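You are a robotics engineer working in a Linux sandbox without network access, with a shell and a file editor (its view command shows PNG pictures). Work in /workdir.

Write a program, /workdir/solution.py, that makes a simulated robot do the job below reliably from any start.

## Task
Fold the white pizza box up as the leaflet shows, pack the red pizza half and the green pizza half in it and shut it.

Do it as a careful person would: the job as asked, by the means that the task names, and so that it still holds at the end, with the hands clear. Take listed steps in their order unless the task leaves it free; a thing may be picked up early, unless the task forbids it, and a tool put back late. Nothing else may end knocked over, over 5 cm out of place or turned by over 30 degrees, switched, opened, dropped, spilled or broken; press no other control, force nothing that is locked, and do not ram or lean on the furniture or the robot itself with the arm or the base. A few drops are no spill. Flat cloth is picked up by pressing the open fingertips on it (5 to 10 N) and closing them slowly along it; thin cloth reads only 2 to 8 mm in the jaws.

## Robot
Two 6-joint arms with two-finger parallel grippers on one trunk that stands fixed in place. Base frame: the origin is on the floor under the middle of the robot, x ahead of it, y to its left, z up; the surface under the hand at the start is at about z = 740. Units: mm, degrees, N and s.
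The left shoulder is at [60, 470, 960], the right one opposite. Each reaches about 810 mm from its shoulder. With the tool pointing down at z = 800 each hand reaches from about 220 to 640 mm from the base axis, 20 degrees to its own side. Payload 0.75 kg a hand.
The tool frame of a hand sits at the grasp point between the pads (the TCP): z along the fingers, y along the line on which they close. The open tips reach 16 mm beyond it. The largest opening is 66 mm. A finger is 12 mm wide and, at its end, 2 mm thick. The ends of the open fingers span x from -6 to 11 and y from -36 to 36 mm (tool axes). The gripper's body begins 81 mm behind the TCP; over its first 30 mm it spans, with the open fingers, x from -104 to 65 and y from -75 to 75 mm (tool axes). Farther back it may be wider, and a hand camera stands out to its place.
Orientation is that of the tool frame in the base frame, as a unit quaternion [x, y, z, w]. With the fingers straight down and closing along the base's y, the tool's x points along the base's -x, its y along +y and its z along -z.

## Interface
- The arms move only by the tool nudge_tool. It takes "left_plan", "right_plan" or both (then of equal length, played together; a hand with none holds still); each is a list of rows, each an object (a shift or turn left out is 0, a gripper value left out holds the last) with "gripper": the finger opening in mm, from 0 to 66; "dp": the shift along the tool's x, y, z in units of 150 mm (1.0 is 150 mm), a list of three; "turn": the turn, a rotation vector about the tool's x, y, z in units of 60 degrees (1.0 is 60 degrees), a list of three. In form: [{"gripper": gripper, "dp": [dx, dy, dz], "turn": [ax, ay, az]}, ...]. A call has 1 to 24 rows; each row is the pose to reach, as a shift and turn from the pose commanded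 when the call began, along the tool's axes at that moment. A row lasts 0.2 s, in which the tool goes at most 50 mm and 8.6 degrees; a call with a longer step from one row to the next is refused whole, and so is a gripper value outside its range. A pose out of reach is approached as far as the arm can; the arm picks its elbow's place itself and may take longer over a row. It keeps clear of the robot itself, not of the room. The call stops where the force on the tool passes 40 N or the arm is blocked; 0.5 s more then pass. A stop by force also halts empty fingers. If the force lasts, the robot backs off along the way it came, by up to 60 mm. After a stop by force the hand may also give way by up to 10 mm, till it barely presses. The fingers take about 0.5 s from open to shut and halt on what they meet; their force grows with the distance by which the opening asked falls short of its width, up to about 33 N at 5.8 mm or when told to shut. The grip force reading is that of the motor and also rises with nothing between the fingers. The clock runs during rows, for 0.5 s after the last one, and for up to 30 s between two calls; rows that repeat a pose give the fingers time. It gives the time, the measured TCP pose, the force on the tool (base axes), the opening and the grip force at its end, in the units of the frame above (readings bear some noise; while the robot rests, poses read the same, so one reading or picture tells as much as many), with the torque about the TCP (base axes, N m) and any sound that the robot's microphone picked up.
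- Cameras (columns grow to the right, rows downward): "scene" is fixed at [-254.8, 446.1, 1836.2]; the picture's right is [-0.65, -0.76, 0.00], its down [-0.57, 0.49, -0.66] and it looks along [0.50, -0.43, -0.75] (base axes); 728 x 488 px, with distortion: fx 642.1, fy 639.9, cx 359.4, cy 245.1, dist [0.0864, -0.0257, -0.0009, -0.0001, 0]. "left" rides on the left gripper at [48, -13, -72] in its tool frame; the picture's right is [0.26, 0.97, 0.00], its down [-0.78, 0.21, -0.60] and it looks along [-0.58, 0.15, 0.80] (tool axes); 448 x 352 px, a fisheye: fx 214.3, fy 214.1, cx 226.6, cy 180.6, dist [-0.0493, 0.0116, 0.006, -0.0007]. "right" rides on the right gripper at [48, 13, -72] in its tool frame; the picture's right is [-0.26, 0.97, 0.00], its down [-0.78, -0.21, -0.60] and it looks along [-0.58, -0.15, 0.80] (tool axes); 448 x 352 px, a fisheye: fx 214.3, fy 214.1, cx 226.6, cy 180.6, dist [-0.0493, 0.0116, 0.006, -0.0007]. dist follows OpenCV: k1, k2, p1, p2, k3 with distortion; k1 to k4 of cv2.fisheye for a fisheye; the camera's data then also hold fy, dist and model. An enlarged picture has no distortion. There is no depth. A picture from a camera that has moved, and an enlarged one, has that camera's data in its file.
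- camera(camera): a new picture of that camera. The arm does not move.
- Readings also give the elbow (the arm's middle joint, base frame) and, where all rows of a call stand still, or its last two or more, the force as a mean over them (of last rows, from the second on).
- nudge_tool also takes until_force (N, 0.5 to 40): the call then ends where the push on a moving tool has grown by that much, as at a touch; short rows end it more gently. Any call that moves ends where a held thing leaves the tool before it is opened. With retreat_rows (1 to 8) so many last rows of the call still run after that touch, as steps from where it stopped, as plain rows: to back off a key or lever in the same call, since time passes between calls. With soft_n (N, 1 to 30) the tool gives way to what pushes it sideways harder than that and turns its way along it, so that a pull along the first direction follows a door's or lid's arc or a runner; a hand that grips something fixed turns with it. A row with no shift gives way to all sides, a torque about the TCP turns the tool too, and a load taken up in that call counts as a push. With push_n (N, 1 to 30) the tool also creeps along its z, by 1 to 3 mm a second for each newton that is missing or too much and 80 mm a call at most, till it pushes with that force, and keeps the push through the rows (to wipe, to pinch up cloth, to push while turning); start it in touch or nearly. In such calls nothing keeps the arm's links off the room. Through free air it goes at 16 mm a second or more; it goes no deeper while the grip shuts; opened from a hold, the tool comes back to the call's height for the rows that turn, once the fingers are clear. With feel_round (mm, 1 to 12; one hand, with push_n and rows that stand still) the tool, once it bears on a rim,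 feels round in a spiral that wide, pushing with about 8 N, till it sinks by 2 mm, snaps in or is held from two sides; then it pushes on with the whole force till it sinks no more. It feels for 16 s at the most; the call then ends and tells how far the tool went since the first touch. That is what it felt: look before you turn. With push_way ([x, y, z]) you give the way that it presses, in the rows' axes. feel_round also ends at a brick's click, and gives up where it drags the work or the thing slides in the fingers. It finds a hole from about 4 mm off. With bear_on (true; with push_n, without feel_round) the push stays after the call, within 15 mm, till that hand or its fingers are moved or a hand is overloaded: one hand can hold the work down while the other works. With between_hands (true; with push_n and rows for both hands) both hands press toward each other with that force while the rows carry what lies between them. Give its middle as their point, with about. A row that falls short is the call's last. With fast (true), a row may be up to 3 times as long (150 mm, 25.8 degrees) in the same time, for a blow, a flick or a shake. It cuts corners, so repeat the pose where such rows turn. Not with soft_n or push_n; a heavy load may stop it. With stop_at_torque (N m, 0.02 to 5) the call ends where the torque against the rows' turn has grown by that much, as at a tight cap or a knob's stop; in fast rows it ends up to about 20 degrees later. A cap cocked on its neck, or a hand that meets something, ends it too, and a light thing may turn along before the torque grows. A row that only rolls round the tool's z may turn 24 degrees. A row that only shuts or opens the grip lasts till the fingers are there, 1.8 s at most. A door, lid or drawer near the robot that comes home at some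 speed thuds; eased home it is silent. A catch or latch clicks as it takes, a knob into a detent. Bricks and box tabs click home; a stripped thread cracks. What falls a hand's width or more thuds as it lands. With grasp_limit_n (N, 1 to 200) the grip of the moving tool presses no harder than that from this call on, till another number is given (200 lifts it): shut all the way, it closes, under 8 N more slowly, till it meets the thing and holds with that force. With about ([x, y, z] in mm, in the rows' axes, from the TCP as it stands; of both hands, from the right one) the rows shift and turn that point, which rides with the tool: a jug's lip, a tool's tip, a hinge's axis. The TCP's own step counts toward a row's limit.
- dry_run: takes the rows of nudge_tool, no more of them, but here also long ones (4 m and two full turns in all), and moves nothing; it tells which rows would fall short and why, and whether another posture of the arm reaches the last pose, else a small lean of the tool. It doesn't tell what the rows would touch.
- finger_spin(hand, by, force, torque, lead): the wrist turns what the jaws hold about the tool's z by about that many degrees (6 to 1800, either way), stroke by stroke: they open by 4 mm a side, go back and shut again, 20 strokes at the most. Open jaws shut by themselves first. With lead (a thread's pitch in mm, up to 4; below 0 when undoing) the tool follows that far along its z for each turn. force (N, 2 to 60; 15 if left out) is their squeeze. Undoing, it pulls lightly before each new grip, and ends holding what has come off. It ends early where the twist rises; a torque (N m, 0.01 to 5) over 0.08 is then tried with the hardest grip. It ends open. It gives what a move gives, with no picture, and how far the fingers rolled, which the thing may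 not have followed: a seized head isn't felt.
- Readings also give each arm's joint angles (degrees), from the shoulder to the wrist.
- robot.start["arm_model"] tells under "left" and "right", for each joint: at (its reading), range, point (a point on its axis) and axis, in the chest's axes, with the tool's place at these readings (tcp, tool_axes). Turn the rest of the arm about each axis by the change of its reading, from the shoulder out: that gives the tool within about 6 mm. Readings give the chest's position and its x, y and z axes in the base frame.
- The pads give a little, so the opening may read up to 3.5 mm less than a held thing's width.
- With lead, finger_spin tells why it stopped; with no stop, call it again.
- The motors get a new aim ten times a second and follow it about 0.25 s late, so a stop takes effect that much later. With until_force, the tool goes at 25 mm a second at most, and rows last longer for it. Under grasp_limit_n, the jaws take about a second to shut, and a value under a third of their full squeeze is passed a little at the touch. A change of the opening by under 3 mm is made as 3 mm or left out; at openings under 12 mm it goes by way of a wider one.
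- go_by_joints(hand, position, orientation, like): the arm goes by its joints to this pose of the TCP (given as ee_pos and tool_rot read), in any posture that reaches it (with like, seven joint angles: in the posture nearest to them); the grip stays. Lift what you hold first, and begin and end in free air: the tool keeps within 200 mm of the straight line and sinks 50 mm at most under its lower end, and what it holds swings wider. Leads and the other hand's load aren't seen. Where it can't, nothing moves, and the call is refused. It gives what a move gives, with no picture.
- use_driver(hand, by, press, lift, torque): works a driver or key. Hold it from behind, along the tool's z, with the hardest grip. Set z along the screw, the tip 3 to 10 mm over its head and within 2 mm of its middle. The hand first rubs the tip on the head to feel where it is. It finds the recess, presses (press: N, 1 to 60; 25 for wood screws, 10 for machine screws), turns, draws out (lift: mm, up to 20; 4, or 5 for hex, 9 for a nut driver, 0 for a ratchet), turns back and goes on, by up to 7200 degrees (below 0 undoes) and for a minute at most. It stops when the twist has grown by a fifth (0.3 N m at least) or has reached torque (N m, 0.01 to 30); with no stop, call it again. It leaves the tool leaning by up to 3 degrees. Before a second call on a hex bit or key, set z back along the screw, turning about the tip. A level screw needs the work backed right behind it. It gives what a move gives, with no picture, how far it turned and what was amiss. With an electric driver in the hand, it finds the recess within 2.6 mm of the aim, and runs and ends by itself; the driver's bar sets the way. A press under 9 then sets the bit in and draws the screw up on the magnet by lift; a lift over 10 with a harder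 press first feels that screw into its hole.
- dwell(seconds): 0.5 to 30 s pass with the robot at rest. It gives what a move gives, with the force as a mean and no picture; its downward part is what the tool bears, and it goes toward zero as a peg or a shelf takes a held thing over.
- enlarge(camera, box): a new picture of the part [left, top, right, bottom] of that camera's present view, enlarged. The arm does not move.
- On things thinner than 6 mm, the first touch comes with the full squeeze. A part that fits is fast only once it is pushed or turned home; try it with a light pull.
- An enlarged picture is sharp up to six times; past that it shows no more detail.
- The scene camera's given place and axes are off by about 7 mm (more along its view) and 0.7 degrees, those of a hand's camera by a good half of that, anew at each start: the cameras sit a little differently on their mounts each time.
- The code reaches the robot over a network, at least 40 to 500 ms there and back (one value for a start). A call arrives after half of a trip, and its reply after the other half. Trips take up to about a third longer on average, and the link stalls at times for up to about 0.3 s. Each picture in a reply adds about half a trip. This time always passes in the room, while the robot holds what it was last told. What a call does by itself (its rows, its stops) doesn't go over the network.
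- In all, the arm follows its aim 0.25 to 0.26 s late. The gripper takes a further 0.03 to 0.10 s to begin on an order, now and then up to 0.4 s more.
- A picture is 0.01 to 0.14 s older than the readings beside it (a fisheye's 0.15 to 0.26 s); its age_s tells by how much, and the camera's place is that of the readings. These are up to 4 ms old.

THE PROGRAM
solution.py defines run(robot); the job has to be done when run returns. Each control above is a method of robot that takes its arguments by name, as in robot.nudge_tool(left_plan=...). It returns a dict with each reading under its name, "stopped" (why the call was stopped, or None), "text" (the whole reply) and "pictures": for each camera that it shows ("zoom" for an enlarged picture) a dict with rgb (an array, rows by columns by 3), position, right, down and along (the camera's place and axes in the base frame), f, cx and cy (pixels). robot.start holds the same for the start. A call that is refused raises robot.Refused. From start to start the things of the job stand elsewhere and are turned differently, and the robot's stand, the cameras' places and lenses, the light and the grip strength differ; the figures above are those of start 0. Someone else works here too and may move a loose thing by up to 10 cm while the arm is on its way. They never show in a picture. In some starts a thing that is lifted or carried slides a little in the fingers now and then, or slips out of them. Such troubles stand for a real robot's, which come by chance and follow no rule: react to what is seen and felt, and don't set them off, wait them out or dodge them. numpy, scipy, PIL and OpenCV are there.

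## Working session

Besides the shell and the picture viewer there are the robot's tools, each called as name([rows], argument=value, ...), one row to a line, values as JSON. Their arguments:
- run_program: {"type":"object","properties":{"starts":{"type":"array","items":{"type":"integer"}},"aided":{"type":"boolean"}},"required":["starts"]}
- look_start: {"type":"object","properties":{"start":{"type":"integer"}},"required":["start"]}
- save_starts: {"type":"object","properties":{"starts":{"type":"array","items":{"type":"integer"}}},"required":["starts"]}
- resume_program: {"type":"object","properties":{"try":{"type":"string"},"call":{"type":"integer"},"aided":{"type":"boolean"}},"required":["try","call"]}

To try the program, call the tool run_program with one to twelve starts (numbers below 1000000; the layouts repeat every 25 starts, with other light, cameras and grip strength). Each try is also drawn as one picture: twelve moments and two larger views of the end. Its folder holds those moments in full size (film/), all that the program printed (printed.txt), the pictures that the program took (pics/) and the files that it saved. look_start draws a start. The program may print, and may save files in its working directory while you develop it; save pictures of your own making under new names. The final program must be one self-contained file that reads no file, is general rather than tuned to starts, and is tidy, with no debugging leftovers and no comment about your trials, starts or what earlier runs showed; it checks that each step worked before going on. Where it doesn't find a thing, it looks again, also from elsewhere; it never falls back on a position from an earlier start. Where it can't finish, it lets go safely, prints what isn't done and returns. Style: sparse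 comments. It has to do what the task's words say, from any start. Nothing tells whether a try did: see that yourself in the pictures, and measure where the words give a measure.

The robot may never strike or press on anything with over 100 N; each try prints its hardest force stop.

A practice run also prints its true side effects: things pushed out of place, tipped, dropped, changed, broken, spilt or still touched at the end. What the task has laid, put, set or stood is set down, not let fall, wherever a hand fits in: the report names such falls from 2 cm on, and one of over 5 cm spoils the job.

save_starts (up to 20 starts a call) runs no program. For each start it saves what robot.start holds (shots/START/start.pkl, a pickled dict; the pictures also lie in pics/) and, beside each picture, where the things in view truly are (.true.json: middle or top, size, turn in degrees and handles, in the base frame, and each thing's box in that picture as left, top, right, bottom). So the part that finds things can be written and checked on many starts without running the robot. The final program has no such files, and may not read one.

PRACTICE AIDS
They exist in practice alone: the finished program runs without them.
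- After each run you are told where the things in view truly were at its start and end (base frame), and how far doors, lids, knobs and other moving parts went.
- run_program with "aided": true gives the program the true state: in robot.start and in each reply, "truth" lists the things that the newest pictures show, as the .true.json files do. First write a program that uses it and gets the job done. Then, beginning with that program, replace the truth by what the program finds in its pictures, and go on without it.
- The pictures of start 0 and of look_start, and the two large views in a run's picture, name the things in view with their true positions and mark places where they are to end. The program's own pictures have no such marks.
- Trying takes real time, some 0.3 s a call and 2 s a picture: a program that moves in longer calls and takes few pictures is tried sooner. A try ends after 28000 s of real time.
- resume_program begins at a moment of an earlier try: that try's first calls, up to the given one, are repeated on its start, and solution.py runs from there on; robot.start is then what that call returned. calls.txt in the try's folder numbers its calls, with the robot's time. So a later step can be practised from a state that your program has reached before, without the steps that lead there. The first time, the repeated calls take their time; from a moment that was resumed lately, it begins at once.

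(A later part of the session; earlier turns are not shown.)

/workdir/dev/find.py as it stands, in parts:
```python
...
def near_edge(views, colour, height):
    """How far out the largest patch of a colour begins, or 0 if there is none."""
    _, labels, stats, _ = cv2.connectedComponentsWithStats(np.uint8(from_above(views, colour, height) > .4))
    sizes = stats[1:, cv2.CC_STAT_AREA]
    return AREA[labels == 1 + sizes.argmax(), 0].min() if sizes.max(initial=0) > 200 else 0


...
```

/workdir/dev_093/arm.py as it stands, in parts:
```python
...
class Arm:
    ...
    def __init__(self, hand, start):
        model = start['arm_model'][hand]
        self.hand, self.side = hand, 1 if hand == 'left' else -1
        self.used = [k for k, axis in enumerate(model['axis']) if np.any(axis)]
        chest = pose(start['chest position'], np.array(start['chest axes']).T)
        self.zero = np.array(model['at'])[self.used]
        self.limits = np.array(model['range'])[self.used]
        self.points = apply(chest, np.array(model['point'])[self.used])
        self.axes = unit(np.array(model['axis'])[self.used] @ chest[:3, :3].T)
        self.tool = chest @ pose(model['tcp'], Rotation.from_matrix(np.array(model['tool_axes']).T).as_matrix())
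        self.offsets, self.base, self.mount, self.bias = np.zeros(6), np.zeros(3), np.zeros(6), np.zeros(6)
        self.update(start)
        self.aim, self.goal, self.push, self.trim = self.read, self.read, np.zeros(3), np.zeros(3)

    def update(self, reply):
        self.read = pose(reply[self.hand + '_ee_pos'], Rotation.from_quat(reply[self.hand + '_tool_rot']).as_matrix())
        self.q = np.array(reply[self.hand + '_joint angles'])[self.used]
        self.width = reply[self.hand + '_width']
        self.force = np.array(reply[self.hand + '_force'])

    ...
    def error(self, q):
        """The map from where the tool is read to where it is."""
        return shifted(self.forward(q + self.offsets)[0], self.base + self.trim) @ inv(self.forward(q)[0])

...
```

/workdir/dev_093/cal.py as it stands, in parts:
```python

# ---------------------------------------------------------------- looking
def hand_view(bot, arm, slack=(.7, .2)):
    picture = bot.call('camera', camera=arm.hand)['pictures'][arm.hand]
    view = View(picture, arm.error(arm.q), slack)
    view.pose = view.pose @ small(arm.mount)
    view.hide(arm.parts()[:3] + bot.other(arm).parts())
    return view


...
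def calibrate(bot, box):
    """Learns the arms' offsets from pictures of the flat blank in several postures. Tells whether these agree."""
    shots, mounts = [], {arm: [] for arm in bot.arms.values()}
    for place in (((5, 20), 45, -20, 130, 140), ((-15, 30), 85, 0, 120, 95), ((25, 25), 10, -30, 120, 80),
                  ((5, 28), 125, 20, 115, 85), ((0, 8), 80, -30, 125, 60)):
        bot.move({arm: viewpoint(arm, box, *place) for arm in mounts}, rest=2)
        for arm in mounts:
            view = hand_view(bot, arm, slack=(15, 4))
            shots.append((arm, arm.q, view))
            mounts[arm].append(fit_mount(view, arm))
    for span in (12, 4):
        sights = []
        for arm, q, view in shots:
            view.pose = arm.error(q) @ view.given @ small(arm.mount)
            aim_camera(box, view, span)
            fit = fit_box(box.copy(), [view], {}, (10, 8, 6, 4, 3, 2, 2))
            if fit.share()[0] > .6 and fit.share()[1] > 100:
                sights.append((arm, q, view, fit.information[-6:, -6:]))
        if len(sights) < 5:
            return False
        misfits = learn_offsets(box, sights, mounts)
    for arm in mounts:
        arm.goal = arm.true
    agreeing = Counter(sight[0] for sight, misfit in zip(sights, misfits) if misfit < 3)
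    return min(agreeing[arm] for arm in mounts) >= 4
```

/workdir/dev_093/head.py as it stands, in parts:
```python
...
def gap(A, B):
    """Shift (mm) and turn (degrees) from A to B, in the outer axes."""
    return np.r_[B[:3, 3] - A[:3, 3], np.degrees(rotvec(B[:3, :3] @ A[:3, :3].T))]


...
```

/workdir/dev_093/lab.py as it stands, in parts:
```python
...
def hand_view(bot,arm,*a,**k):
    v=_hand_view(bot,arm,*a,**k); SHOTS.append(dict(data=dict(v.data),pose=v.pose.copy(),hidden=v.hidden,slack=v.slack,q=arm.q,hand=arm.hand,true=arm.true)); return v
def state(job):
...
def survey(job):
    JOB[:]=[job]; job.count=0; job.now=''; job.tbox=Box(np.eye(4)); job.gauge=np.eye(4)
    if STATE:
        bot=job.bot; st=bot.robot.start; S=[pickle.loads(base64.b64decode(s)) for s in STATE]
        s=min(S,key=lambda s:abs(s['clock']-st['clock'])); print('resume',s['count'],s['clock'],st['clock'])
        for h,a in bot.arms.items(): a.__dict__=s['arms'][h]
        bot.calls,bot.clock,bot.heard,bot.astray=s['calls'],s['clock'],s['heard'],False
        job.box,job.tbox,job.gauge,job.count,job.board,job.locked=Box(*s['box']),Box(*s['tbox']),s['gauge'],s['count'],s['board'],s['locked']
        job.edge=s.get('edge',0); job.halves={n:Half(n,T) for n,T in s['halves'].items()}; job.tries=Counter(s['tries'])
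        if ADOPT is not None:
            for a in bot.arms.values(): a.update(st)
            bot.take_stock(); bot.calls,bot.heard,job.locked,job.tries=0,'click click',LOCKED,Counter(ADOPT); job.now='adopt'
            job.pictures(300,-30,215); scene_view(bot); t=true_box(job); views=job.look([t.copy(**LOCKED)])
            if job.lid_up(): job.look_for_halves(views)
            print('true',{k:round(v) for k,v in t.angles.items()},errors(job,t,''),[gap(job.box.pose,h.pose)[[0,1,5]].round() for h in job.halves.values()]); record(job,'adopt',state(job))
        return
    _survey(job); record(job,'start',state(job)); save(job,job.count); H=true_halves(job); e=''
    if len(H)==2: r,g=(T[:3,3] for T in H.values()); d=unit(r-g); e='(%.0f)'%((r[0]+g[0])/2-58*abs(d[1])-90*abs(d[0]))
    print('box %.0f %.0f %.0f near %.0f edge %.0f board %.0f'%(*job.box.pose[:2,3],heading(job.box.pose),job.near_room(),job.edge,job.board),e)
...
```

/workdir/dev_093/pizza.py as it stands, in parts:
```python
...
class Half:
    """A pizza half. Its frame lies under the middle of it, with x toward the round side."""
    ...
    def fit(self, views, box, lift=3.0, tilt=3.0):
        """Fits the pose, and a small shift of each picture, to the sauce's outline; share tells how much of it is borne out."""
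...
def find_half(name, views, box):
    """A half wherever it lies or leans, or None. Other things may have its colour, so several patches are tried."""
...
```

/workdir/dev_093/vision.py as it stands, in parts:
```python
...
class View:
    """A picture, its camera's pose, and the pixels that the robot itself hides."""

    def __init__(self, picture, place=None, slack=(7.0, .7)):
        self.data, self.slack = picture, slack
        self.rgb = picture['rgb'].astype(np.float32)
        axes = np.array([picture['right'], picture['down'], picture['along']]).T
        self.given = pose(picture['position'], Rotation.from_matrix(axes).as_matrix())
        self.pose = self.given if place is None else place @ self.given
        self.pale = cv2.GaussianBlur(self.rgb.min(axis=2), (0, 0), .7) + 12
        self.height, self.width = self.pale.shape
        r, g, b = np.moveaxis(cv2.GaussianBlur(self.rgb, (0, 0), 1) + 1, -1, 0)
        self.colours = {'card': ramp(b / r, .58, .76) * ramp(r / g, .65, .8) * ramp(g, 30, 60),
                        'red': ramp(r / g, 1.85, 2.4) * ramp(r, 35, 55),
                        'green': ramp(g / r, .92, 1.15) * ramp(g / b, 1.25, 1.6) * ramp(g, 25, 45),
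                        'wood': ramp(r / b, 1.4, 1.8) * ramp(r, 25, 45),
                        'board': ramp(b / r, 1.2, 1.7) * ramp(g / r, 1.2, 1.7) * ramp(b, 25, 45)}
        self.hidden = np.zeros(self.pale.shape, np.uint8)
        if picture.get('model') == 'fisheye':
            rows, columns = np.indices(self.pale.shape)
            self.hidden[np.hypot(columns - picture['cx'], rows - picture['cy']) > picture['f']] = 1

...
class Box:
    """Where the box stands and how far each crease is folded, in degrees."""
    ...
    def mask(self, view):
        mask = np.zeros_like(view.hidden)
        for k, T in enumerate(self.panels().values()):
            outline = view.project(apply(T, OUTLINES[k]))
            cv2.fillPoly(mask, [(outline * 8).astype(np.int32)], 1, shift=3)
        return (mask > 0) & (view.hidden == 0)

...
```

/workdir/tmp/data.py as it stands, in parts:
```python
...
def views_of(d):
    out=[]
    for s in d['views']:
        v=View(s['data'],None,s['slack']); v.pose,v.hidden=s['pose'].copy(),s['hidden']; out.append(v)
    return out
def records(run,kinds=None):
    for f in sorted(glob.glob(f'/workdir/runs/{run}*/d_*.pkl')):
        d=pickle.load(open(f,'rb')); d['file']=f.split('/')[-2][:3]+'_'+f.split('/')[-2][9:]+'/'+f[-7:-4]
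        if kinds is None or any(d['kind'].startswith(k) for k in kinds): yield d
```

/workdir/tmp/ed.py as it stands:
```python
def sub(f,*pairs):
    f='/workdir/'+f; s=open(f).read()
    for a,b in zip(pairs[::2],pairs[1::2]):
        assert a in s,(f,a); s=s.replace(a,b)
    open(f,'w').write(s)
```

```bash
cd /workdir && cat dev/pack.py dev/job.py; sed -n 170,300p dev/arm.py
```

```text
# ---------------------------------------------------------------- packing
CARRY = 57.0    # a carried half's height over the table
SLOT = 35.0     # how far from the box's middle the first half lies
GRIP = 20       # newtons on a half


def dip(R):
    """How far the lowest corner of the open fingers lies under the middle between their tips."""
    return -((block((-1.4, 8.2), (-33, 33), [16.5]) - TIP) @ R.T)[:, 2].min()


class Packing(Hands):
    def ways(self, half, placed):
        """Ways for a half to a place in the box, as its poses, by way of various points beside the box."""
        start, end = (shifted(T, (TABLE + CARRY - T[2, 3]) * UP) for T in (half.pose, placed))
        start[2, 3] = max(start[2, 3], half.pose[2, 3] + 10)
        vias = [blend(start, end, .5)] + [pose(self.at(x, y, CARRY), blend(start, end, turned)[:3, :3])
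                                          for x in (100, 150) for y in (-15, 15, 45) for turned in (.3, .6, .8, 1)]
        return [[half.pose, start] + [blend(A, B, t) for A, B in ((start, via), (via, end)) for t in (.25, .5, .75, 1)] + [placed]
                for via in vias]

    def plan(self, half, x):
        """The hand, its grip on the half and the half's way, with the hand as upright as its reach allows."""
        card = self.box.points()[::3]
        obstacles = np.vstack([card, STAND] + [other.outline() for other in self.halves.values() if other is not half])
        tall = card[card[:, 2] > TABLE + CARRY - 4]
        least, best = np.inf, None
        for lean, arm, turn in product(range(0, 31, 3), (self.left, self.right), (0, 180)):
            R = facing(self.box, (-6, -arm.side * lean), (0, arm.side))
            level = self.box.pose @ small([x, -2, CARD, 0, 0, turn])
            grip = inv(level) @ tool_at(self.at(x, -arm.side * lean / 9 - 2, CARD + dip(R)), R)
            # Beside the near wall the hand leans away from it, so that the half comes down on its inner edge.
            tilt = 6 * (x < 0)
            placed = self.box.pose @ small([x, -2, CARD + 25 * sind(tilt), 0, tilt, 0]) @ small([0, 0, 0, 0, 0, turn])
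            for way in self.ways(half, placed) if arm.spans(half.pose @ grip) and lean < least else []:
                poses = [T @ grip for T in way]
                if all(map(arm.spans, poses)):
                    room = min([clearance(arm, T, obstacles) for T in poses]
                               + [np.linalg.norm(tall[:, :2] - T[:2, 3], axis=1).min(initial=99) - 50 for T in way[2:-1]])
                    length = sum(np.linalg.norm(gap(A, B)) for A, B in zip(way, way[1:]))
                    cost = lean + 4 * max(0, 14 - room) + length / 30 + abs(gap(way[5], placed)[5]) / 8
                    if cost < least and arm.follows(poses):
                        least, best = cost, (arm, grip, way)
        return best

    def plan_nearer(self, half):
        """A slanting grip and a short way that bring a half which lies too far off into better reach."""
        card, spare = self.box.points(), gap(self.box.pose, half.pose)[0] - 150
        styles = product(range(20, 53, 2), range(0, 11, 2), (0, 5, 10, 15), (self.left, self.right))
        for lean, aside, twist, arm in sorted(styles, key=lambda s: s[0] + max(0, s[0] - 44) + s[1] ** 2 / 2 + s[2] ** 2 / 4):
            out = unit((half.pose[:3, 3] - arm.points[1]) * [1, 1, 0])
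            axis = half.pose[:3, 1] * np.sign(half.pose[:3, 1] @ out)
            off = np.degrees(np.arcsin(np.cross(axis, out)[2]))
            turn = rot(UP * np.radians(np.clip(off, -twist, twist)))
            along = turn @ axis
            R = rot(along * np.radians(aside * np.sign(off))) @ frame(sind(lean) * along - cosd(lean) * UP, np.cross(UP, along))
            middle = apply(half.pose, [-25, 0, dip(R)]) + 25 * turn @ half.pose[:3, 0] + lean / 12 * axis
            grip = inv(half.pose) @ tool_at(middle, R)
            for nearer, most in ((34, 25), (34, 15), (22, 25), (22, 15), (34, 0)) * int(arm.spans(half.pose @ grip)):
                turned = rot(UP * np.radians(np.clip(off, -most, most))) @ half.pose[:3, :3]
                end = pose(half.pose[:3, 3] - [min(nearer, spare), 0, 0], turned)
                way = [half.pose, shifted(half.pose, 18 * UP), shifted(end, 18 * UP), end]
                if clearance(arm, end @ grip, card) > 10 and arm.follows([T @ grip for T in way], 15):
                    return arm, grip, way
        raise Failed(f'no hand reaches the {half.name} half')

    def sight(self, arm, half):
        """The half's pose as the camera of the hand over it shows it."""
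        seen = copy(half).fit([hand_view(self.bot, arm)], self.box)
        if seen.share < .5:
            raise Moved(f'the {half.name} half is not where it was')
        return seen.pose

    def aim(self, arm, held, placed):
        """Where to take a held half, given how far it has slid in the fingers and the box has shifted under it."""
        view = hand_view(self.bot, arm)
        seen = copy(held).fit([view], self.box, 6, 10)
        slid = (inv(held.pose) @ seen.pose)[:3, 3] * [0, 1, 1] * (seen.share > .5)
        view.hide([np.vstack([seen.outline(), seen.outline() - 16 * UP])], 8)
        reading = self.glance([view])
        close = abs(gap(self.box.pose, reading.box.pose)).max() < 25
        if reading.count > 40 and (reading.share < .3 or reading.share > .6 and not close):
            raise Moved('the box has moved')
        if reading.count > 30 and reading.share > .6 and close:
            placed = reading.box.pose @ inv(self.box.pose) @ placed
        return placed @ pose(-slid * (abs(slid) > 3), np.eye(3))

    def pack(self, half, x):
        direct = self.plan(half, x)
        arm, grip, way = direct or self.plan_nearer(half)
        other = self.bot.other(arm)
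        self.hover({other: self.lookout(330, -130 * arm.side, 200)[other]})
        self.hover({arm: half.pose @ grip}, {arm: 66})
        self.bot.reach({arm: shifted(half.pose @ grip, 45 * UP)}, rest=1)
        moved = self.sight(arm, half) @ inv(half.pose)
        way[:2] = moved @ way[0], moved @ way[1]
        self.bot.reach({arm: shifted(way[0] @ grip, 22 * UP)})
        self.bot.move({arm: way[0] @ grip}, step=6)
        if arm.tip[2] > apply(arm.goal, TIP)[2] + 10:
            raise Retry('a finger came down on it')
        self.bot.reach({arm: arm.goal})
        self.bot.move({arm: (arm.goal, -3 * UP)}, rest=2)
        try:
            self.bot.move({arm: (arm.goal, arm.push)}, {arm: 0}, rest=6, grasp_limit_n=GRIP)
            if not 42 < arm.width < 54:
                raise Retry('the fingers did not close on it')
            self.bot.carrying = True
            # The stretched arm hangs low, so its height is made good before the half crosses the wall.
            beside = max([1] + [k for k, T in enumerate(way[:-1]) if abs(gap(self.box.pose, T)[:2]).max() > 135])
            self.bot.reach({arm: [T @ grip for T in way[1:beside + 1]]}, within=3, step=20)
            self.bot.move({arm: [T @ grip for T in way[beside:-1]]}, rest=1)
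            if arm.width < 40:
                raise Retry('it slipped out')
            T = (self.aim(arm, Half(half.name, arm.true @ inv(grip)), way[-1]) if direct else way[-1]) @ grip
            self.bot.reach({arm: shifted(T, 18 * UP)}, step=12)
            self.bot.move({arm: [T, (T, -2 * UP)]}, step=4, rest=1)
        except Retry:
            # A half that is still held up high is taken back, not let fall.
            if self.bot.carrying and arm.width > 40 and arm.tip[2] > TABLE + 25:
                self.bot.move({arm: [T @ grip for T in way[1::-1]]}, step=10, rest=1)
            raise
        finally:
            self.bot.carrying = False
            self.bot.move({arm: arm.goal}, {arm: min(66, max(arm.width, 48) + 5)}, rest=3, grasp_limit_n=200)
        self.bot.move({arm: shifted(arm.goal, 25 * UP)}, step=6)

    def shift_aside(self, half):
        """Pushes a half toward the far side wall, to make room for the fingers that bring the other."""
        arm, now = self.left, inv(self.box.pose) @ half.pose
        R, behind = facing(self.box, (21, -2), (-1, 0)), 25.0 if now[0, 0] > 0 else 21.0
        start, end = (tip_at(self.at(x - behind - 9, y, CARD + 4), R) for x, y in ((now[0, 3] - 12, now[1, 3]), (SLOT, -2)))
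        self.hover({arm: start}, {arm: 40})
        self.bot.reach({arm: shifted(start, 45 * UP)}, rest=1)
        self.confirm(arm)
        self.bot.reach({arm: start})
        self.bot.reach({arm: end}, step=3)
        self.bot.move({arm: shifted(end, -5 * self.box.pose[:3, 0])})


# ---------------------------------------------------------------- the job
LOCKED = dict.fromkeys(('front', 'top', 'inner', 'sideL', 'sideR', 'fearL', 'fearR'), 90.0)


class Job(Packing):
    def __init__(self, robot):
        super().__init__(robot)
        self.tries = Counter()

    def overfold(self, name, angle):
        """Card keeps about 0.6 of a fold, so it is folded far past its aim, and a little farther if that fell short."""
        return angle + 4 * (self.box.angles[name] > .52 * angle)

    def fold_side(self, name, fully):
        sign, upto = 1 if name == 'sideL' else -1, self.overfold(name, 158) if fully else 134
        self.fold_panel(self.left, name, 0, 44.7, facing(self.box, (-5 * sign, -22), (0, 1)), upto, 24,
                        (max(-42 * sign, 288 - self.box.pose[0, 3]), -7), (4 * sign, 31), 21)

    def fold_ear(self, name):
        box, sign = self.box, 1 if name[-1] == 'L' else -1
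        arm = self.left if name[0] == 'f' else self.right
        crease, end, start = Crease(box, name, 88 * sign), arm.side, min(box.angles[name] - 12, 60)
        straight, upto = max(start, 0), self.overfold(name, 150)
        angles = np.r_[np.linspace(start, straight, 5), np.linspace(straight + 12, 72, 5), np.linspace(88, upto, 7)]
        poses, widths = [], np.repeat((50, 30, 12), (5, 5, 7))
        for a, width in zip(angles, widths):
            lean = sign * np.interp(a, (45, 90, 150), (-4, 0, 18)), -end * np.interp(a, (0, 90, 150), (4, 22, 25))
            R = facing(box, lean, (0, end))
            finger = width / 2 * np.sign(R[:, 1] @ box.pose[:3, 0] * sign)
            poses.append(tool_at(crease.at(a, 45 + 3 * end, 1 + 4 * abs(sind(a))), R, finger))
        self.pin(arm, shifted(poses[0], 42 * UP), widths[0], (0, -92 if end > 0 else 55), (0, 30 * end))
        self.bot.reach({arm: poses[0]})
        path = [(T, 3 * crease.out(a + 90)) for a, T in zip(angles, poses)]
        for first, last in ((0, 5), (5, 10), (10, 17)):
            self.work(arm, path[first:last], grip={arm: widths[first]}, step=8)
        self.bot.call('dwell', seconds=5)
        away = shifted(poses[-3], 25 * crease.out(angles[-3]))
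        self.work(arm, [poses[-3], away, shifted(away, 50 * UP)])

    def square(self):
        """Pushes both sides upright; if they lean out, their ears stand too high for the wall to roll over them."""
        inward = {arm: -arm.side * self.box.pose[:3, 0] for arm in (self.left, self.right)}
        poses = {self.left: tip_at(self.at(83, 25, 37), facing(self.box, (5, -15), (-1, 0))),
                 self.right: tip_at(self.at(-81, -25, 37), facing(self.box, (5, 20), (0, 1)))}
        beside = {arm: shifted(T, -15 * inward[arm]) for arm, T in poses.items()}
        self.hover(beside, dict.fromkeys(poses, 0))
        self.confirm(self.left, self.right)
        self.bot.reach(beside, within=2)
        self.bot.move({arm: [T, (T, 4 * inward[arm])] for arm, T in poses.items()}, step=4, rest=5)
        self.bot.move(beside, step=5)

    def on_inner(self, front, roll, lean=20, width=66, force=4.0, radius=28):
        """The rear fingertip on the inner wall, when that has been rolled so far over the front wall."""
        top = min(.85 * roll, 94)
        crease = Crease(self.box.copy(front=front, top=top), 'inner')
        R = facing(self.box, (8, -lean), (-1, 0))
        return tool_at(crease.at(roll - top, radius), R, -width / 2), force * crease.out(roll - top + 90)

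    def roll_front(self):
        """Raises the front wall and rolls the inner wall over it, till both stand between the open fingers."""
        box, arm = self.box, self.left
        crease, flat = Crease(box, 'front'), box.angles['front'] + box.angles['top'] + box.angles['inner'] < 12
        R, steep = facing(box, (8, -33), (-1, 0)), facing(box, (12, -5), (-1, 0))
        under = [tip_at(crease.at(0, r) + 2 * UP, R) for r in (105, 90)]
        start = tip_at(crease.at(0, 99) + 15 * UP, steep, 33) if flat else shifted(under[0], 28 * UP)
        self.pin(arm, start, 66 * flat, (0, -30), (-10, 33), 18)
        if flat:
            self.scoop(arm, Crease(box, 'top'), 50.3, steep, 42)
            self.bot.move({arm: shifted(under[0], 28 * UP)}, {arm: 0})
        self.bot.reach({arm: under[0]})
        self.work(arm, under[1:] + [self.on_inner(a, 0, 33 - a / 9, 0, 2, 33 - a / 7.5) for a in range(10, 91, 10)], step=8)
        for width in range(11, 67, 11):
            self.work(arm, [self.on_inner(90, 0, 23, width, 3, 21 - width / 7.5)], grip={arm: width}, step=3)
        # Pushed close to its crease, the inner wall stays straight and the wall's top takes the bend.
        arc = [self.on_inner(90, roll, 23 - roll / 40, 66, 4 + roll / 35, 13) for roll in range(15, 106, 15)]
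        self.work(arm, arc, step=4, rest=8)
        self.work(arm, [self.on_inner(90, 110, 20, 66, 5, 22), self.on_inner(90, 120, 20, 66, 4, 33)], step=4)
        for roll, lean, width, radius in ((120, 14, 56, 33), (125, 9, 47, 36), (135, 6, 41, 41)):
            self.work(arm, [self.on_inner(88, roll, lean, width, 1, radius)], grip={arm: width}, step=3, rest=2)

    def catch_front(self):
        """Does the same for a front wall that has sprung back with the inner wall already curled."""
        box, arm = self.box, self.left

        def behind(angle, radius, lean, width):
            return tool_at(Crease(box, 'front').at(angle, radius), facing(box, (8, -lean), (-1, 0)), width / 2)

        start = tool_at(self.at(0, 126, 8), facing(box, (8, -30), (-1, 0)), 33)
        self.pin(arm, shifted(start, 45 * UP), 66, (0, -45), (-10, 33), 18)
        self.work(arm, [start] + [behind(a, 38, 30, 66) for a in range(20, 91, 10)], step=6)
        for radius, lean, width in ((38, 30, 56), (38, 30, 47), (30, 22, 41), (20, 12, 38)):
            self.work(arm, [behind(89, radius, lean, width)], grip={arm: width}, step=3, rest=2)

    def fold_front(self):
        box, arm = self.box, self.left
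        self.tries['top'] = 0
        self.square()
        (self.catch_front if box.angles['top'] + box.angles['inner'] > 65 else self.roll_front)()
        self.work(arm, [self.on_inner(88, 148, 4, 36, 1, 45)], grip={arm: 36}, step=3, rest=2)
        # The tabs drag on the base: squeeze low and lift a little till both walls meet.
        R = facing(box, (8, -4), (-1, 0))
        try:
            for width, lift in [(27, 0)] + [(0, lift) for lift in (3, 6, 9, 12, 12, 15, 15, 18, 18, 18)]:
< truncated lines 245-297 >
...arm, [shifted(low, 36 * forward)] + arc, step=12)
        self.bot.call('dwell', seconds=2)
        self.work(arm, [T for T, _ in arc[:2:-1]], step=20)
        self.work(arm, [shifted(arm.goal, -80 * R[:, 2] - 5 * forward)])

    def cupping(self, lid, force=3.0):
        """The open right hand with one fingertip behind the back wall and the other on the lid."""
        lean = np.interp(lid, (63, 90), (33, 24))
        return self.behind_lid(90, lid, (66 * cosd(lean) - 1.5) / sind(lid), 33, force, lean)

    def tuck(self):
        """Bends the flap in and leads it down behind the front wall. Tells whether it went in."""
        arm, right, forward = self.left, self.right, self.box.pose[:3, 1]
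        R, crease = facing(self.box, (5, -25), (-1, 0)), Crease(self.box.copy(back=90, lid=63), 'flap')
        self.bot.move({arm: tool_at(self.at(0, 95, 62), R), right: self.cupping(63)}, step=8)
        self.bot.move({arm: [(tool_at(crease.at(flap, 36.7, 2) + 8 * UP, R), (55 - flap) / 10 * forward)
                             for flap in (55, 65, 80, 95, 102)]}, step=4)
        for y in (56.5, 53.5, 50.5):
            for lid, z in ((67, 68), (70, 63), (77, 51)):
                # The box slides with the hand that cups it.
                slid = np.clip((right.tip - apply(right.goal, TIP)) @ forward, -6, 0)
                T, push = self.cupping(lid, 4)
                leading = tool_at(self.at(0, y + slid, z), R), -4 * forward
                self.bot.move({arm: leading, right: (T, push + 3 * forward)}, step=3, rest=2)
            inside = arm.tip[2] < TABLE + 55
            if inside:
                self.bot.move({right: self.cupping(80, 6)}, step=3, rest=2)
                break
        self.bot.move({arm: [shifted(arm.goal, 8 * forward + 8 * UP), shifted(arm.goal, 35 * forward + 25 * UP)]}, step=8)
        return inside

    def shut(self):
        box, arm, left = self.box, self.right, self.left
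        forward = box.pose[:3, 1]
        back, lid = box.angles['back'], min(box.angles['lid'], 54)
        # The back wall has to be upright before the wings come down beside its ears.
        if lid < 28:
            arc = [(.65 * a, .35 * a, 112) for a in range(40, 91, 10)] + [(75, 28, 85), (88, 32, 55), (90, 40, 55), (90, 54, 55)]
        else:
            arc = [(a, lid, 18) for a in np.linspace(back - 8, 90, 6)] + [(90, lid, 55), (90, 54, 55)]
        T = tip_at(self.at(0, 69, 48), facing(box, (5, -35), (-1, 0)))
        start = shifted(self.behind_lid(*arc[0], 33)[0], -50 * forward)
        self.hover({left: T, arm: start}, {left: 0, arm: 66})
        self.confirm(left, arm)
        self.bot.reach({left: shifted(T, 10 * UP), arm: start}, rest=1)
        self.confirm(left)
        self.holder = left, T, 14
        self.bot.move({left: [T, (T, -14 * UP)]}, step=5)
        path = [self.behind_lid(*step, 33, 3) for step in arc]
        self.work(arm, path, step=8)
        if gap(arm.true, arm.goal)[:3] @ unit(arm.push) > 4:
            self.work(arm, path[::-1] + [start], step=12)
            raise Retry('the wings do not go in')
        self.work(arm, [self.cupping(57)], step=8)
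        self.holder = None
        self.bot.move({left: [T, shifted(T, 4 * UP)]}, step=8)
        if self.tuck():
            for force in range(1, 9):
                self.bot.move({arm: self.cupping(90, force)}, step=3, rest=3)
                if arm.tip[2] < apply(arm.goal, TIP)[2] + .5:
                    break
        T = arm.goal
        self.bot.move({arm: [T, shifted(T, 10 * UP - 10 * forward), shifted(T, 60 * UP - 20 * forward)]}, step=6)

    def near_room(self):
        """How far out the box must stand for the hands to work between it and the robot's stand."""
        errors = [0.0]
        for arm, y in ((self.left, 27), (self.right, -30)):
            T = tool_at([272, y, TABLE], tilted((5, -22 * arm.side), (arm.side, 0, 0)))
            rail = apply(T, [0, 0, -90])
            errors.append((rail - apply(inv(arm.error(posture(arm, T))), rail))[0])
        return 367 + max(errors)

    def room_for(self, half):
        """Between which x the box stands for packing; it makes way for the fingers where a half has fallen close to it."""
        return np.clip(half.outline()[:, 0].min() - 112, 300, 330) + np.array([-8, 8])

    def short(self, name, angle, leeway=2.0):
        """Whether a crease is not yet folded far enough; a little less will do once it has been folded again."""
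        return self.box.angles[name] < angle - leeway * max(0, self.tries[name] - 1)

    def next_step(self):
        """What is to be done next, how, and between which x and at which y the box has to stand for it."""
        a, x = self.box.angles, self.near_room()
        far, anywhere = (min(self.board - 150, x), min(self.board - 138, x + 16)), (330, 390)
        # A fingertip needs some table to stand on beside the near side.
        near = max(x, min(self.edge + 134, self.board - 150)) + np.array([0, 9])
        if not self.tries['front']:
            # A side that is folded all the way bends its ears outward, and those need room before the board.
            if a['sideL'] < 60:
                return 'sideL', partial(self.fold_side, 'sideL', x + 128 < self.board), far, 27
            for end, span in (('R', near), ('L', far)):
                if self.short('side' + end, 87) and max(a['fear' + end], a['bear' + end]) < 45:
                    return 'side' + end, partial(self.fold_side, 'side' + end, True), span, 27
                for name in ('bear' + end, 'fear' + end):
                    if self.short(name, 80):
                        return name, partial(self.fold_ear, name), span, 27
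        if a['front'] > 75 and self.tries['top'] < (1 if self.locked else 3):
            return 'top', self.press_front, anywhere, 32
        if a['front'] <= 75 or (not self.locked and self.tries['front'] < 5):
            return 'front', self.fold_front, anywhere, 32
        if not self.lid_up():
            for name, span in (('wingL', np.add(far, (-10, 10))), ('wingR', near + (-8, 4))):
                if self.short(name, 91, .7):
                    return name, partial(self.fold_wing, name), span, 98
            return ('flap', self.fold_flap, anywhere, 98) if self.short('flap', 47) else ('back', self.raise_back, anywhere, 98)
        red, green = self.halves['red'], self.halves['green']
        if not self.tries['lid']:
            if not red.packed(self.box):
                return 'red', partial(self.pack, red, 5), self.room_for(red), 10
            if not green.packed(self.box):
                if apply(inv(self.box.pose), red.pose[:3, 3])[0] < SLOT - 5:
                    return 'aside', partial(self.shift_aside, red), (325, 340), 10
                return 'green', partial(self.pack, green, -37), self.room_for(green), 10
        if not self.is_shut():
            return 'lid', self.shut, (315, 350), 10

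    def lid_up(self):
        return self.box.angles['back'] + self.box.angles['lid'] > 25

    def is_shut(self):
        a = self.box.angles
        return a['back'] + a['lid'] > 174 and min(a['wingL'], a['wingR'], a['flap']) > 60

    def outcome(self, name):
        """The box as a step should leave it, and the creases that the step works on."""
        if name in ('sideL', 'sideR'):
            ears = 'fear' + name[-1], 'bear' + name[-1]
            return self.box.copy(**{name: 93}, **dict.fromkeys(ears, -38)), (name, *ears)
        if name in ('front', 'top'):
            return self.box.copy(**LOCKED), ('front',)
        if name == 'back':
            return self.box.copy(back=41, lid=4), ('back',)
        if name == 'lid':
            return self.box.copy(back=87, lid=95, flap=84, wingL=90, wingR=90), ('back',)
        if name in HINGES:
            return self.box.copy(**{name: 55 if name == 'flap' else 91}), (name,)
        return self.box, ()

    def do(self):
        while step := self.next_step():
            name, action, (low, high), y = step
            target = planar((low + high) / 2, y, 0)
            off = abs(gap(self.box.pose, target))
            if off[0] > (high - low) / 2 or off[1] > 12 or off[5] > 4:
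                move = self.carry if self.box.angles['sideL'] > 60 else self.drag
                self.step('place', partial(move, target), Box(target, self.box.angles), ())
            else:
                self.step(name, action, *self.outcome(name))

    def step(self, name, action, expected, worked):
        """Does one step and looks at what came of it."""
        self.tries.update([name, 'all'])
        if self.tries[name] > (30 if name == 'place' else 9) or self.tries['all'] > 80:
            raise Failed(f'the step "{name}" keeps failing')
        try:
            action()
            self.doubted = None
        except Retry as reason:
            print(f'{name}: {reason}')
            self.tries[name] -= isinstance(reason, Moved)
        if self.holder:
            with suppress(Retry):
                self.release()
        if self.bot.heard.count('click') > 1:
            self.locked = LOCKED
        views = self.look([expected.copy(**self.locked), self.box.copy(**self.locked)], worked)
        if self.lid_up() and not self.tries['lid']:
            self.look_for_halves(views)

    def undone(self):
        packed = [name for name, half in self.halves.items() if self.tries['lid'] or half.packed(self.box)]
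        parts = {'folding the box': self.lid_up(), 'clicking the tabs home': self.locked, 'packing the red half': 'red' in packed,
                 'packing the green half': 'green' in packed, 'shutting the box': self.is_shut()}
        return [part for part, done in parts.items() if not done]


def run(robot):
    job = Job(robot)
    try:
        job.survey()
        job.do()
    except Failed as reason:
        print(f'Giving up: {reason}.')
        with suppress(Failed):
            job.withdraw(job.lookout(330, -20, 260))
    print(f'Not done: {", ".join(job.undone())}.' if job.undone() else 'The box is folded, packed and shut.')
            q, miss = arm.joints_for(target, q)
            if miss > 3 or q[4] < 4:
                raise Retry(f'the {arm.hand} hand does not reach {target[:3, 3].round()}')
            ahead = q + arm.strain(q, push)
            way, last = np.clip(way + (ahead - last) / .07, -1, 1), ahead
            aims.append(arm.forward(ahead + arm.sag(q) + FRICTION * way)[0])
        return aims

    def move(self, paths, grip=None, step=30.0, rest=0, **options):
        """Takes each arm of paths through its poses, or pairs of pose and push on the fingertips."""
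        paths = {arm: [p if isinstance(p, tuple) else (p, np.zeros(3)) for p in (path if isinstance(path, list) else [path])]
                 for arm, path in paths.items()}
        rows = {arm: [(arm.goal, arm.push)] for arm in paths}
        for k in range(max(map(len, paths.values()))):
            legs = {arm: (*rows[arm][-1], *path[min(k, len(path) - 1)]) for arm, path in paths.items()}
            gaps = np.array([np.r_[gap(A, B), b - a] for A, a, B, b in legs.values()])
            count = int((np.linalg.norm(gaps.reshape(-1, 3, 3), axis=2) / [step, 5.5, 4]).max()) + 1
            for arm, (A, a, B, b) in legs.items():
                rows[arm] += [(blend(A, B, t), a + (b - a) * t) for t in np.arange(1, count + 1) / count]
        self.play({arm: rows[arm][1:] + rows[arm][-1:] * rest for arm in paths}, grip or {}, options)

    def play(self, rows, grip, options):
        """Commands the rows, in as many calls as it takes."""
        steps, last = [], {arm: arm.aim for arm in rows}
        for k, aims in enumerate(zip(*(self.aims(arm, path) for arm, path in rows.items()))):
            gaps = np.reshape([gap(A, B) for A, B in zip(last.values(), aims)], (-1, 2, 3))
            count = int((np.linalg.norm(gaps, axis=2) / [48, 8.2]).max()) + 1
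            steps += [(k, {arm: blend(last[arm], B, (n + 1) / count) for arm, B in zip(rows, aims)}) for n in range(count)]
            last = steps[-1][1]
        for first in range(0, len(steps), 24):
            batch, plans = steps[first:first + 24], {}
            for arm in rows:
                moves = [inv(arm.aim) @ aims[arm] for _, aims in batch]
                plan = [{'dp': (D[:3, 3] / 150).tolist(), 'turn': (np.degrees(rotvec(D[:3, :3])) / 60).tolist()} for D in moves]
                if arm in grip:
                    plan[0]['gripper'] = float(grip[arm])
                plans[arm.hand + '_plan'] = plan
            reply = self.call('nudge_tool', **plans, **options)
            stopped, short = reply['stopped'], re.search(r'(\w+) hand out of reach.*?row (\d+).*', reply['text'])
            if stopped:
                self.take_stock()
                if self.carrying or 'held thing' not in stopped:
                    raise Retry(stopped)
                # Card that gives way between the fingers reads as a lost hold: take up the pushes again and go on.
                k = batch[min(len(batch), max([1, *map(int, re.findall(r'row (\d+)', stopped))])) - 1][0]
                return self.play({arm: [path[max(k - 1, 0)]] * 3 + path[k:] for arm, path in rows.items()}, grip, options)
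            k, aims = batch[min(int(short[2]), len(batch)) - 1 if short else -1]
            for arm in rows:
                arm.aim, (arm.goal, arm.push) = aims[arm], rows[arm][k]
            if short:
                self.astray = True
                raise Retry(short[0])

    def take_stock(self):
        """Takes the hands to be commanded to where they are, as they are after a stop."""
        self.astray = True
        for arm in self.arms.values():
            arm.aim, arm.goal, arm.push = arm.forward(arm.q + arm.sag(arm.q))[0], arm.true, np.zeros(3)

    def reach(self, paths, grip=None, within=1.2, **options):
        """A move through free air that is corrected till the fingertips are where they should be."""
        for _ in range(4):
            before = {arm: arm.q for arm in paths}
            self.move(paths, grip, **options)
            for arm in paths:
                q = arm.solve(arm.read, arm.q)[0]
                wanted = arm.joints_for(arm.goal, q)[0]
                gain = np.where(abs(q - before[arm]) > .15, .5, .35) * [1, 1, 1, .5, 1, .5]
                arm.bias = np.clip(arm.bias + gain * np.clip(wanted - q, -.4, .4), -1.5, 1.5)
            paths, grip = {arm: arm.goal for arm in paths if np.linalg.norm(arm.tip - apply(arm.goal, TIP)) > within}, None
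            if not paths:
                break


def posture(arm, target):
    """A first guess of the joint angles for a pose, with the elbow up and the wrist bent downward."""
    wrist = apply(target, [0, 0, -200]) - arm.points[1]
    q = np.array([-arm.side * np.degrees(np.arctan2(wrist[1], wrist[0])), 20, 100, 0, 50, 0])
    guesses = [arm.solve(target, q + [0, 0, 0, 0, 0, roll]) for roll in (0, -100, 100)]
    return min(guesses, key=lambda g: g[1] + 5 * (g[0][4] < 0) + abs(g[0][5]) / 100)[0]
```

```bash
cd /workdir && python3 - <<'E'
import sys; sys.path.insert(0,'tmp')
from ed import sub
sub('dev/vision.py',"place=None, slack=(7.0, .7)):","place=None, slack=(7.0, .7), balance=1.0):",
"self.rgb = picture['rgb'].astype(np.float32)","self.rgb = (picture['rgb'] * balance).astype(np.float32)")
sub('dev/cal.py',"view = View(picture, arm.error(arm.q), slack)","view = View(picture, arm.error(arm.q), slack, arm.balance)",
'''# ---------------------------------------------------------------- looking
''','''# ---------------------------------------------------------------- looking
WHITE = np.array([1.05, 1.0, .93])      # the card's tint, to which the hand cameras are balanced


''',
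'''    """Learns the arms' offsets from pictures of the flat blank in several postures. Tells whether these agree."""''',
'''    """Learns the arms' offsets and white balance from pictures of the flat blank in several postures, if these agree."""''',
'''    return min(agreeing[arm] for arm in mounts) >= 4
''','''    if min(agreeing[arm] for arm in mounts) < 4:
        return False
    for arm in mounts:
        card = np.median(np.vstack([view.rgb[box.mask(view)] for by, _, view, _ in sights if by is arm]), axis=0)
        arm.balance = WHITE * card[1] / card
    return True
''')
sub('dev/arm.py','''        self.update(start)
        self.aim, self.goal''','''        self.balance = np.ones(3)
        self.update(start)
        self.aim, self.goal''')
sub('dev/lab.py',"slack=v.slack,q=arm.q","slack=v.slack,balance=arm.balance,q=arm.q","a.__dict__=s['arms'][h]","a.__dict__=dict(balance=np.ones(3))|s['arms'][h]")
sub('tmp/data.py',"View(s['data'],None,s['slack'])","View(s['data'],None,s['slack'],s.get('balance',1.))")
E
cat > tmp/t_wb.py <<'E'
import sys; sys.path.insert(0,'/workdir/tmp')
from data import *
np.set_printoptions(precision=2)
for run in sys.argv[1:]:
    D=list(records(run)); bal={}
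    d=next(d for d in D if d['kind'] in('place','sideL')); box=Box(*d['after']['box'])
    for s,v in list(zip(d['views'],views_of(d)))[-2:]:
        c=np.median(v.rgb[box.mask(v)],0); bal[s['hand']]=WHITE*c[1]/c
    print(run,bal['left'],bal['right'])
    for on in (0,1):
        sh=[];er=[];si=[];ed=[]
        for d in D:
            for s in d['views']: s['balance']=bal[s['hand']] if on else 1.
            box=Box(*d['after']['box'])
            if d['kind']=='start':
                V=views_of(d); ed=[near_edge(V[-4:-2],'wood',0),near_edge(V[-2:],'board',8)]
            if d['kind'] in('back','red','aside','green') and d['after']['halves']:
                V=views_of(d)
                for n,T in d['halves'].items():
                    h=find_half(n,V,box); sh.append(h.share if h else 0); er.append(abs(gap(T,h.pose))[[0,1,2,5]] if h else [99]*4)
            if d['kind'][:5]=='sight':
                n=d['kind'][6:]; h=Half(n,d['before']['halves'][n]).fit(views_of(d),box); si.append(h.share)
        print('  ',on,np.array(ed),'share %.2f %.2f'%(min(sh),np.mean(sh)),'err',np.max(er,0),np.mean(er,0),'sight',np.array(si))
E
(OMP_NUM_THREADS=1 python3 tmp/t_wb.py 081_start316 084_start416 093_start623 > tmp/o0.txt 2>&1 &  OMP_NUM_THREADS=1 python3 tmp/t_wb.py 093_start614 081_start321 081_start320 > tmp/o1.txt 2>&1; wait); cat tmp/o0.txt tmp/o1.txt
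```

```text
081_start316 [1.04 1.   0.95] [1.07 1.   0.92]
   0 [176. 500.] share 0.88 0.98 err [1.83 3.36 4.42 2.67] [0.66 1.52 1.4  0.82] sight [1.   0.   0.02 0.   0.   0.   1.   0.57 0.06 0.   0.   0.02 0.03 0.   0.05 0.   0.   0.05 0.   0.05 0.16 0.   0.   0.   0.   0.   0.   0.05 0.07 1.   0.   0.   0.   0.07 0.   0.   0.   0.05 0.   0.   0.   0.  ]
   1 [172. 500.] share 0.93 0.99 err [1.06 3.26 3.12 2.26] [0.48 1.58 0.86 0.65] sight [1.   0.   0.   0.   0.   0.   1.   0.53 0.1  0.   0.   0.   0.   0.   0.   0.   0.   0.07 0.   0.05 0.2  0.   0.   0.   0.   0.   0.   0.05 0.03 1.   0.   0.   0.   0.   0.   0.   0.   0.   0.   0.   0.   0.  ]
084_start416 [0.95 1.   1.06] [0.99 1.   1.03]
   0 [164. 496.] share 0.90 0.97 err [1.6  3.05 2.47 2.09] [0.72 1.84 0.7  0.52] sight [1.   0.97 1.  ]
   1 [168. 496.] share 0.93 0.97 err [1.96 2.96 2.97 1.88] [0.76 1.7  1.02 0.48] sight [1. 1. 1.]
093_start623 [0.95 1.   1.09] [1.02 1.   0.96]
   0 [188. 520.] share 0.95 0.99 err [4.47 5.36 3.31 1.74] [2.16 2.49 1.08 0.58] sight [1. 1. 1.]
   1 [188. 520.] share 0.88 0.94 err [4.49 5.61 4.04 1.76] [2.38 2.67 1.32 0.6 ] sight [1. 1. 1.]
093_start614 [1.01 1.   1.06] [0.96 1.   1.07]
   0 [164. 508.] share 0.89 0.97 err [2.13 3.4  4.59 0.84] [0.54 1.75 1.13 0.44] sight [1. 1. 1. 1.]
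   1 [172. 508.] share 0.89 0.98 err [2.03 2.8  4.51 0.82] [0.5  1.62 1.46 0.34] sight [1. 1. 1. 1.]
081_start321 [1.05 1.   0.95] [1.03 1.   0.96]
   0 [196. 540.] share 0.87 0.97 err [5.51 2.23 5.52 0.65] [2.64 0.9  2.14 0.31] sight [1.   0.   1.   0.23 1.   0.3  1.   0.  ]
   1 [196. 540.] share 0.91 0.98 err [4.45 2.18 4.49 0.82] [2.41 0.93 1.6  0.35] sight [1.   0.   1.   0.22 1.   0.35 1.   0.  ]
081_start320 [1.02 1.   1.04] [0.97 1.   1.07]
   0 [168. 484.] share 0.93 0.97 err [2.8  1.51 3.92 0.97] [1.75 0.62 1.72 0.67] sight [1. 0. 1. 0.]
   1 [172. 484.] share 0.95 0.98 err [2.62 1.55 4.01 1.11] [1.64 0.68 1.91 0.81] sight [1. 0. 1. 0.]
```

```bash
cd /workdir && ./mk final && python3 tmp/unused.py; awk 'length>130' solution.py; wc solution.py; grep -n "open(\|pickle\|truth" solution.py; cp solution.py final_094.py; rm -rf dev_094; cp -r dev dev_094; python3 -c "import solution"
```

```text
unused def run 1805
1815 lines; longest 130 0 over 130
 1814 12485 95245 solution.py
```

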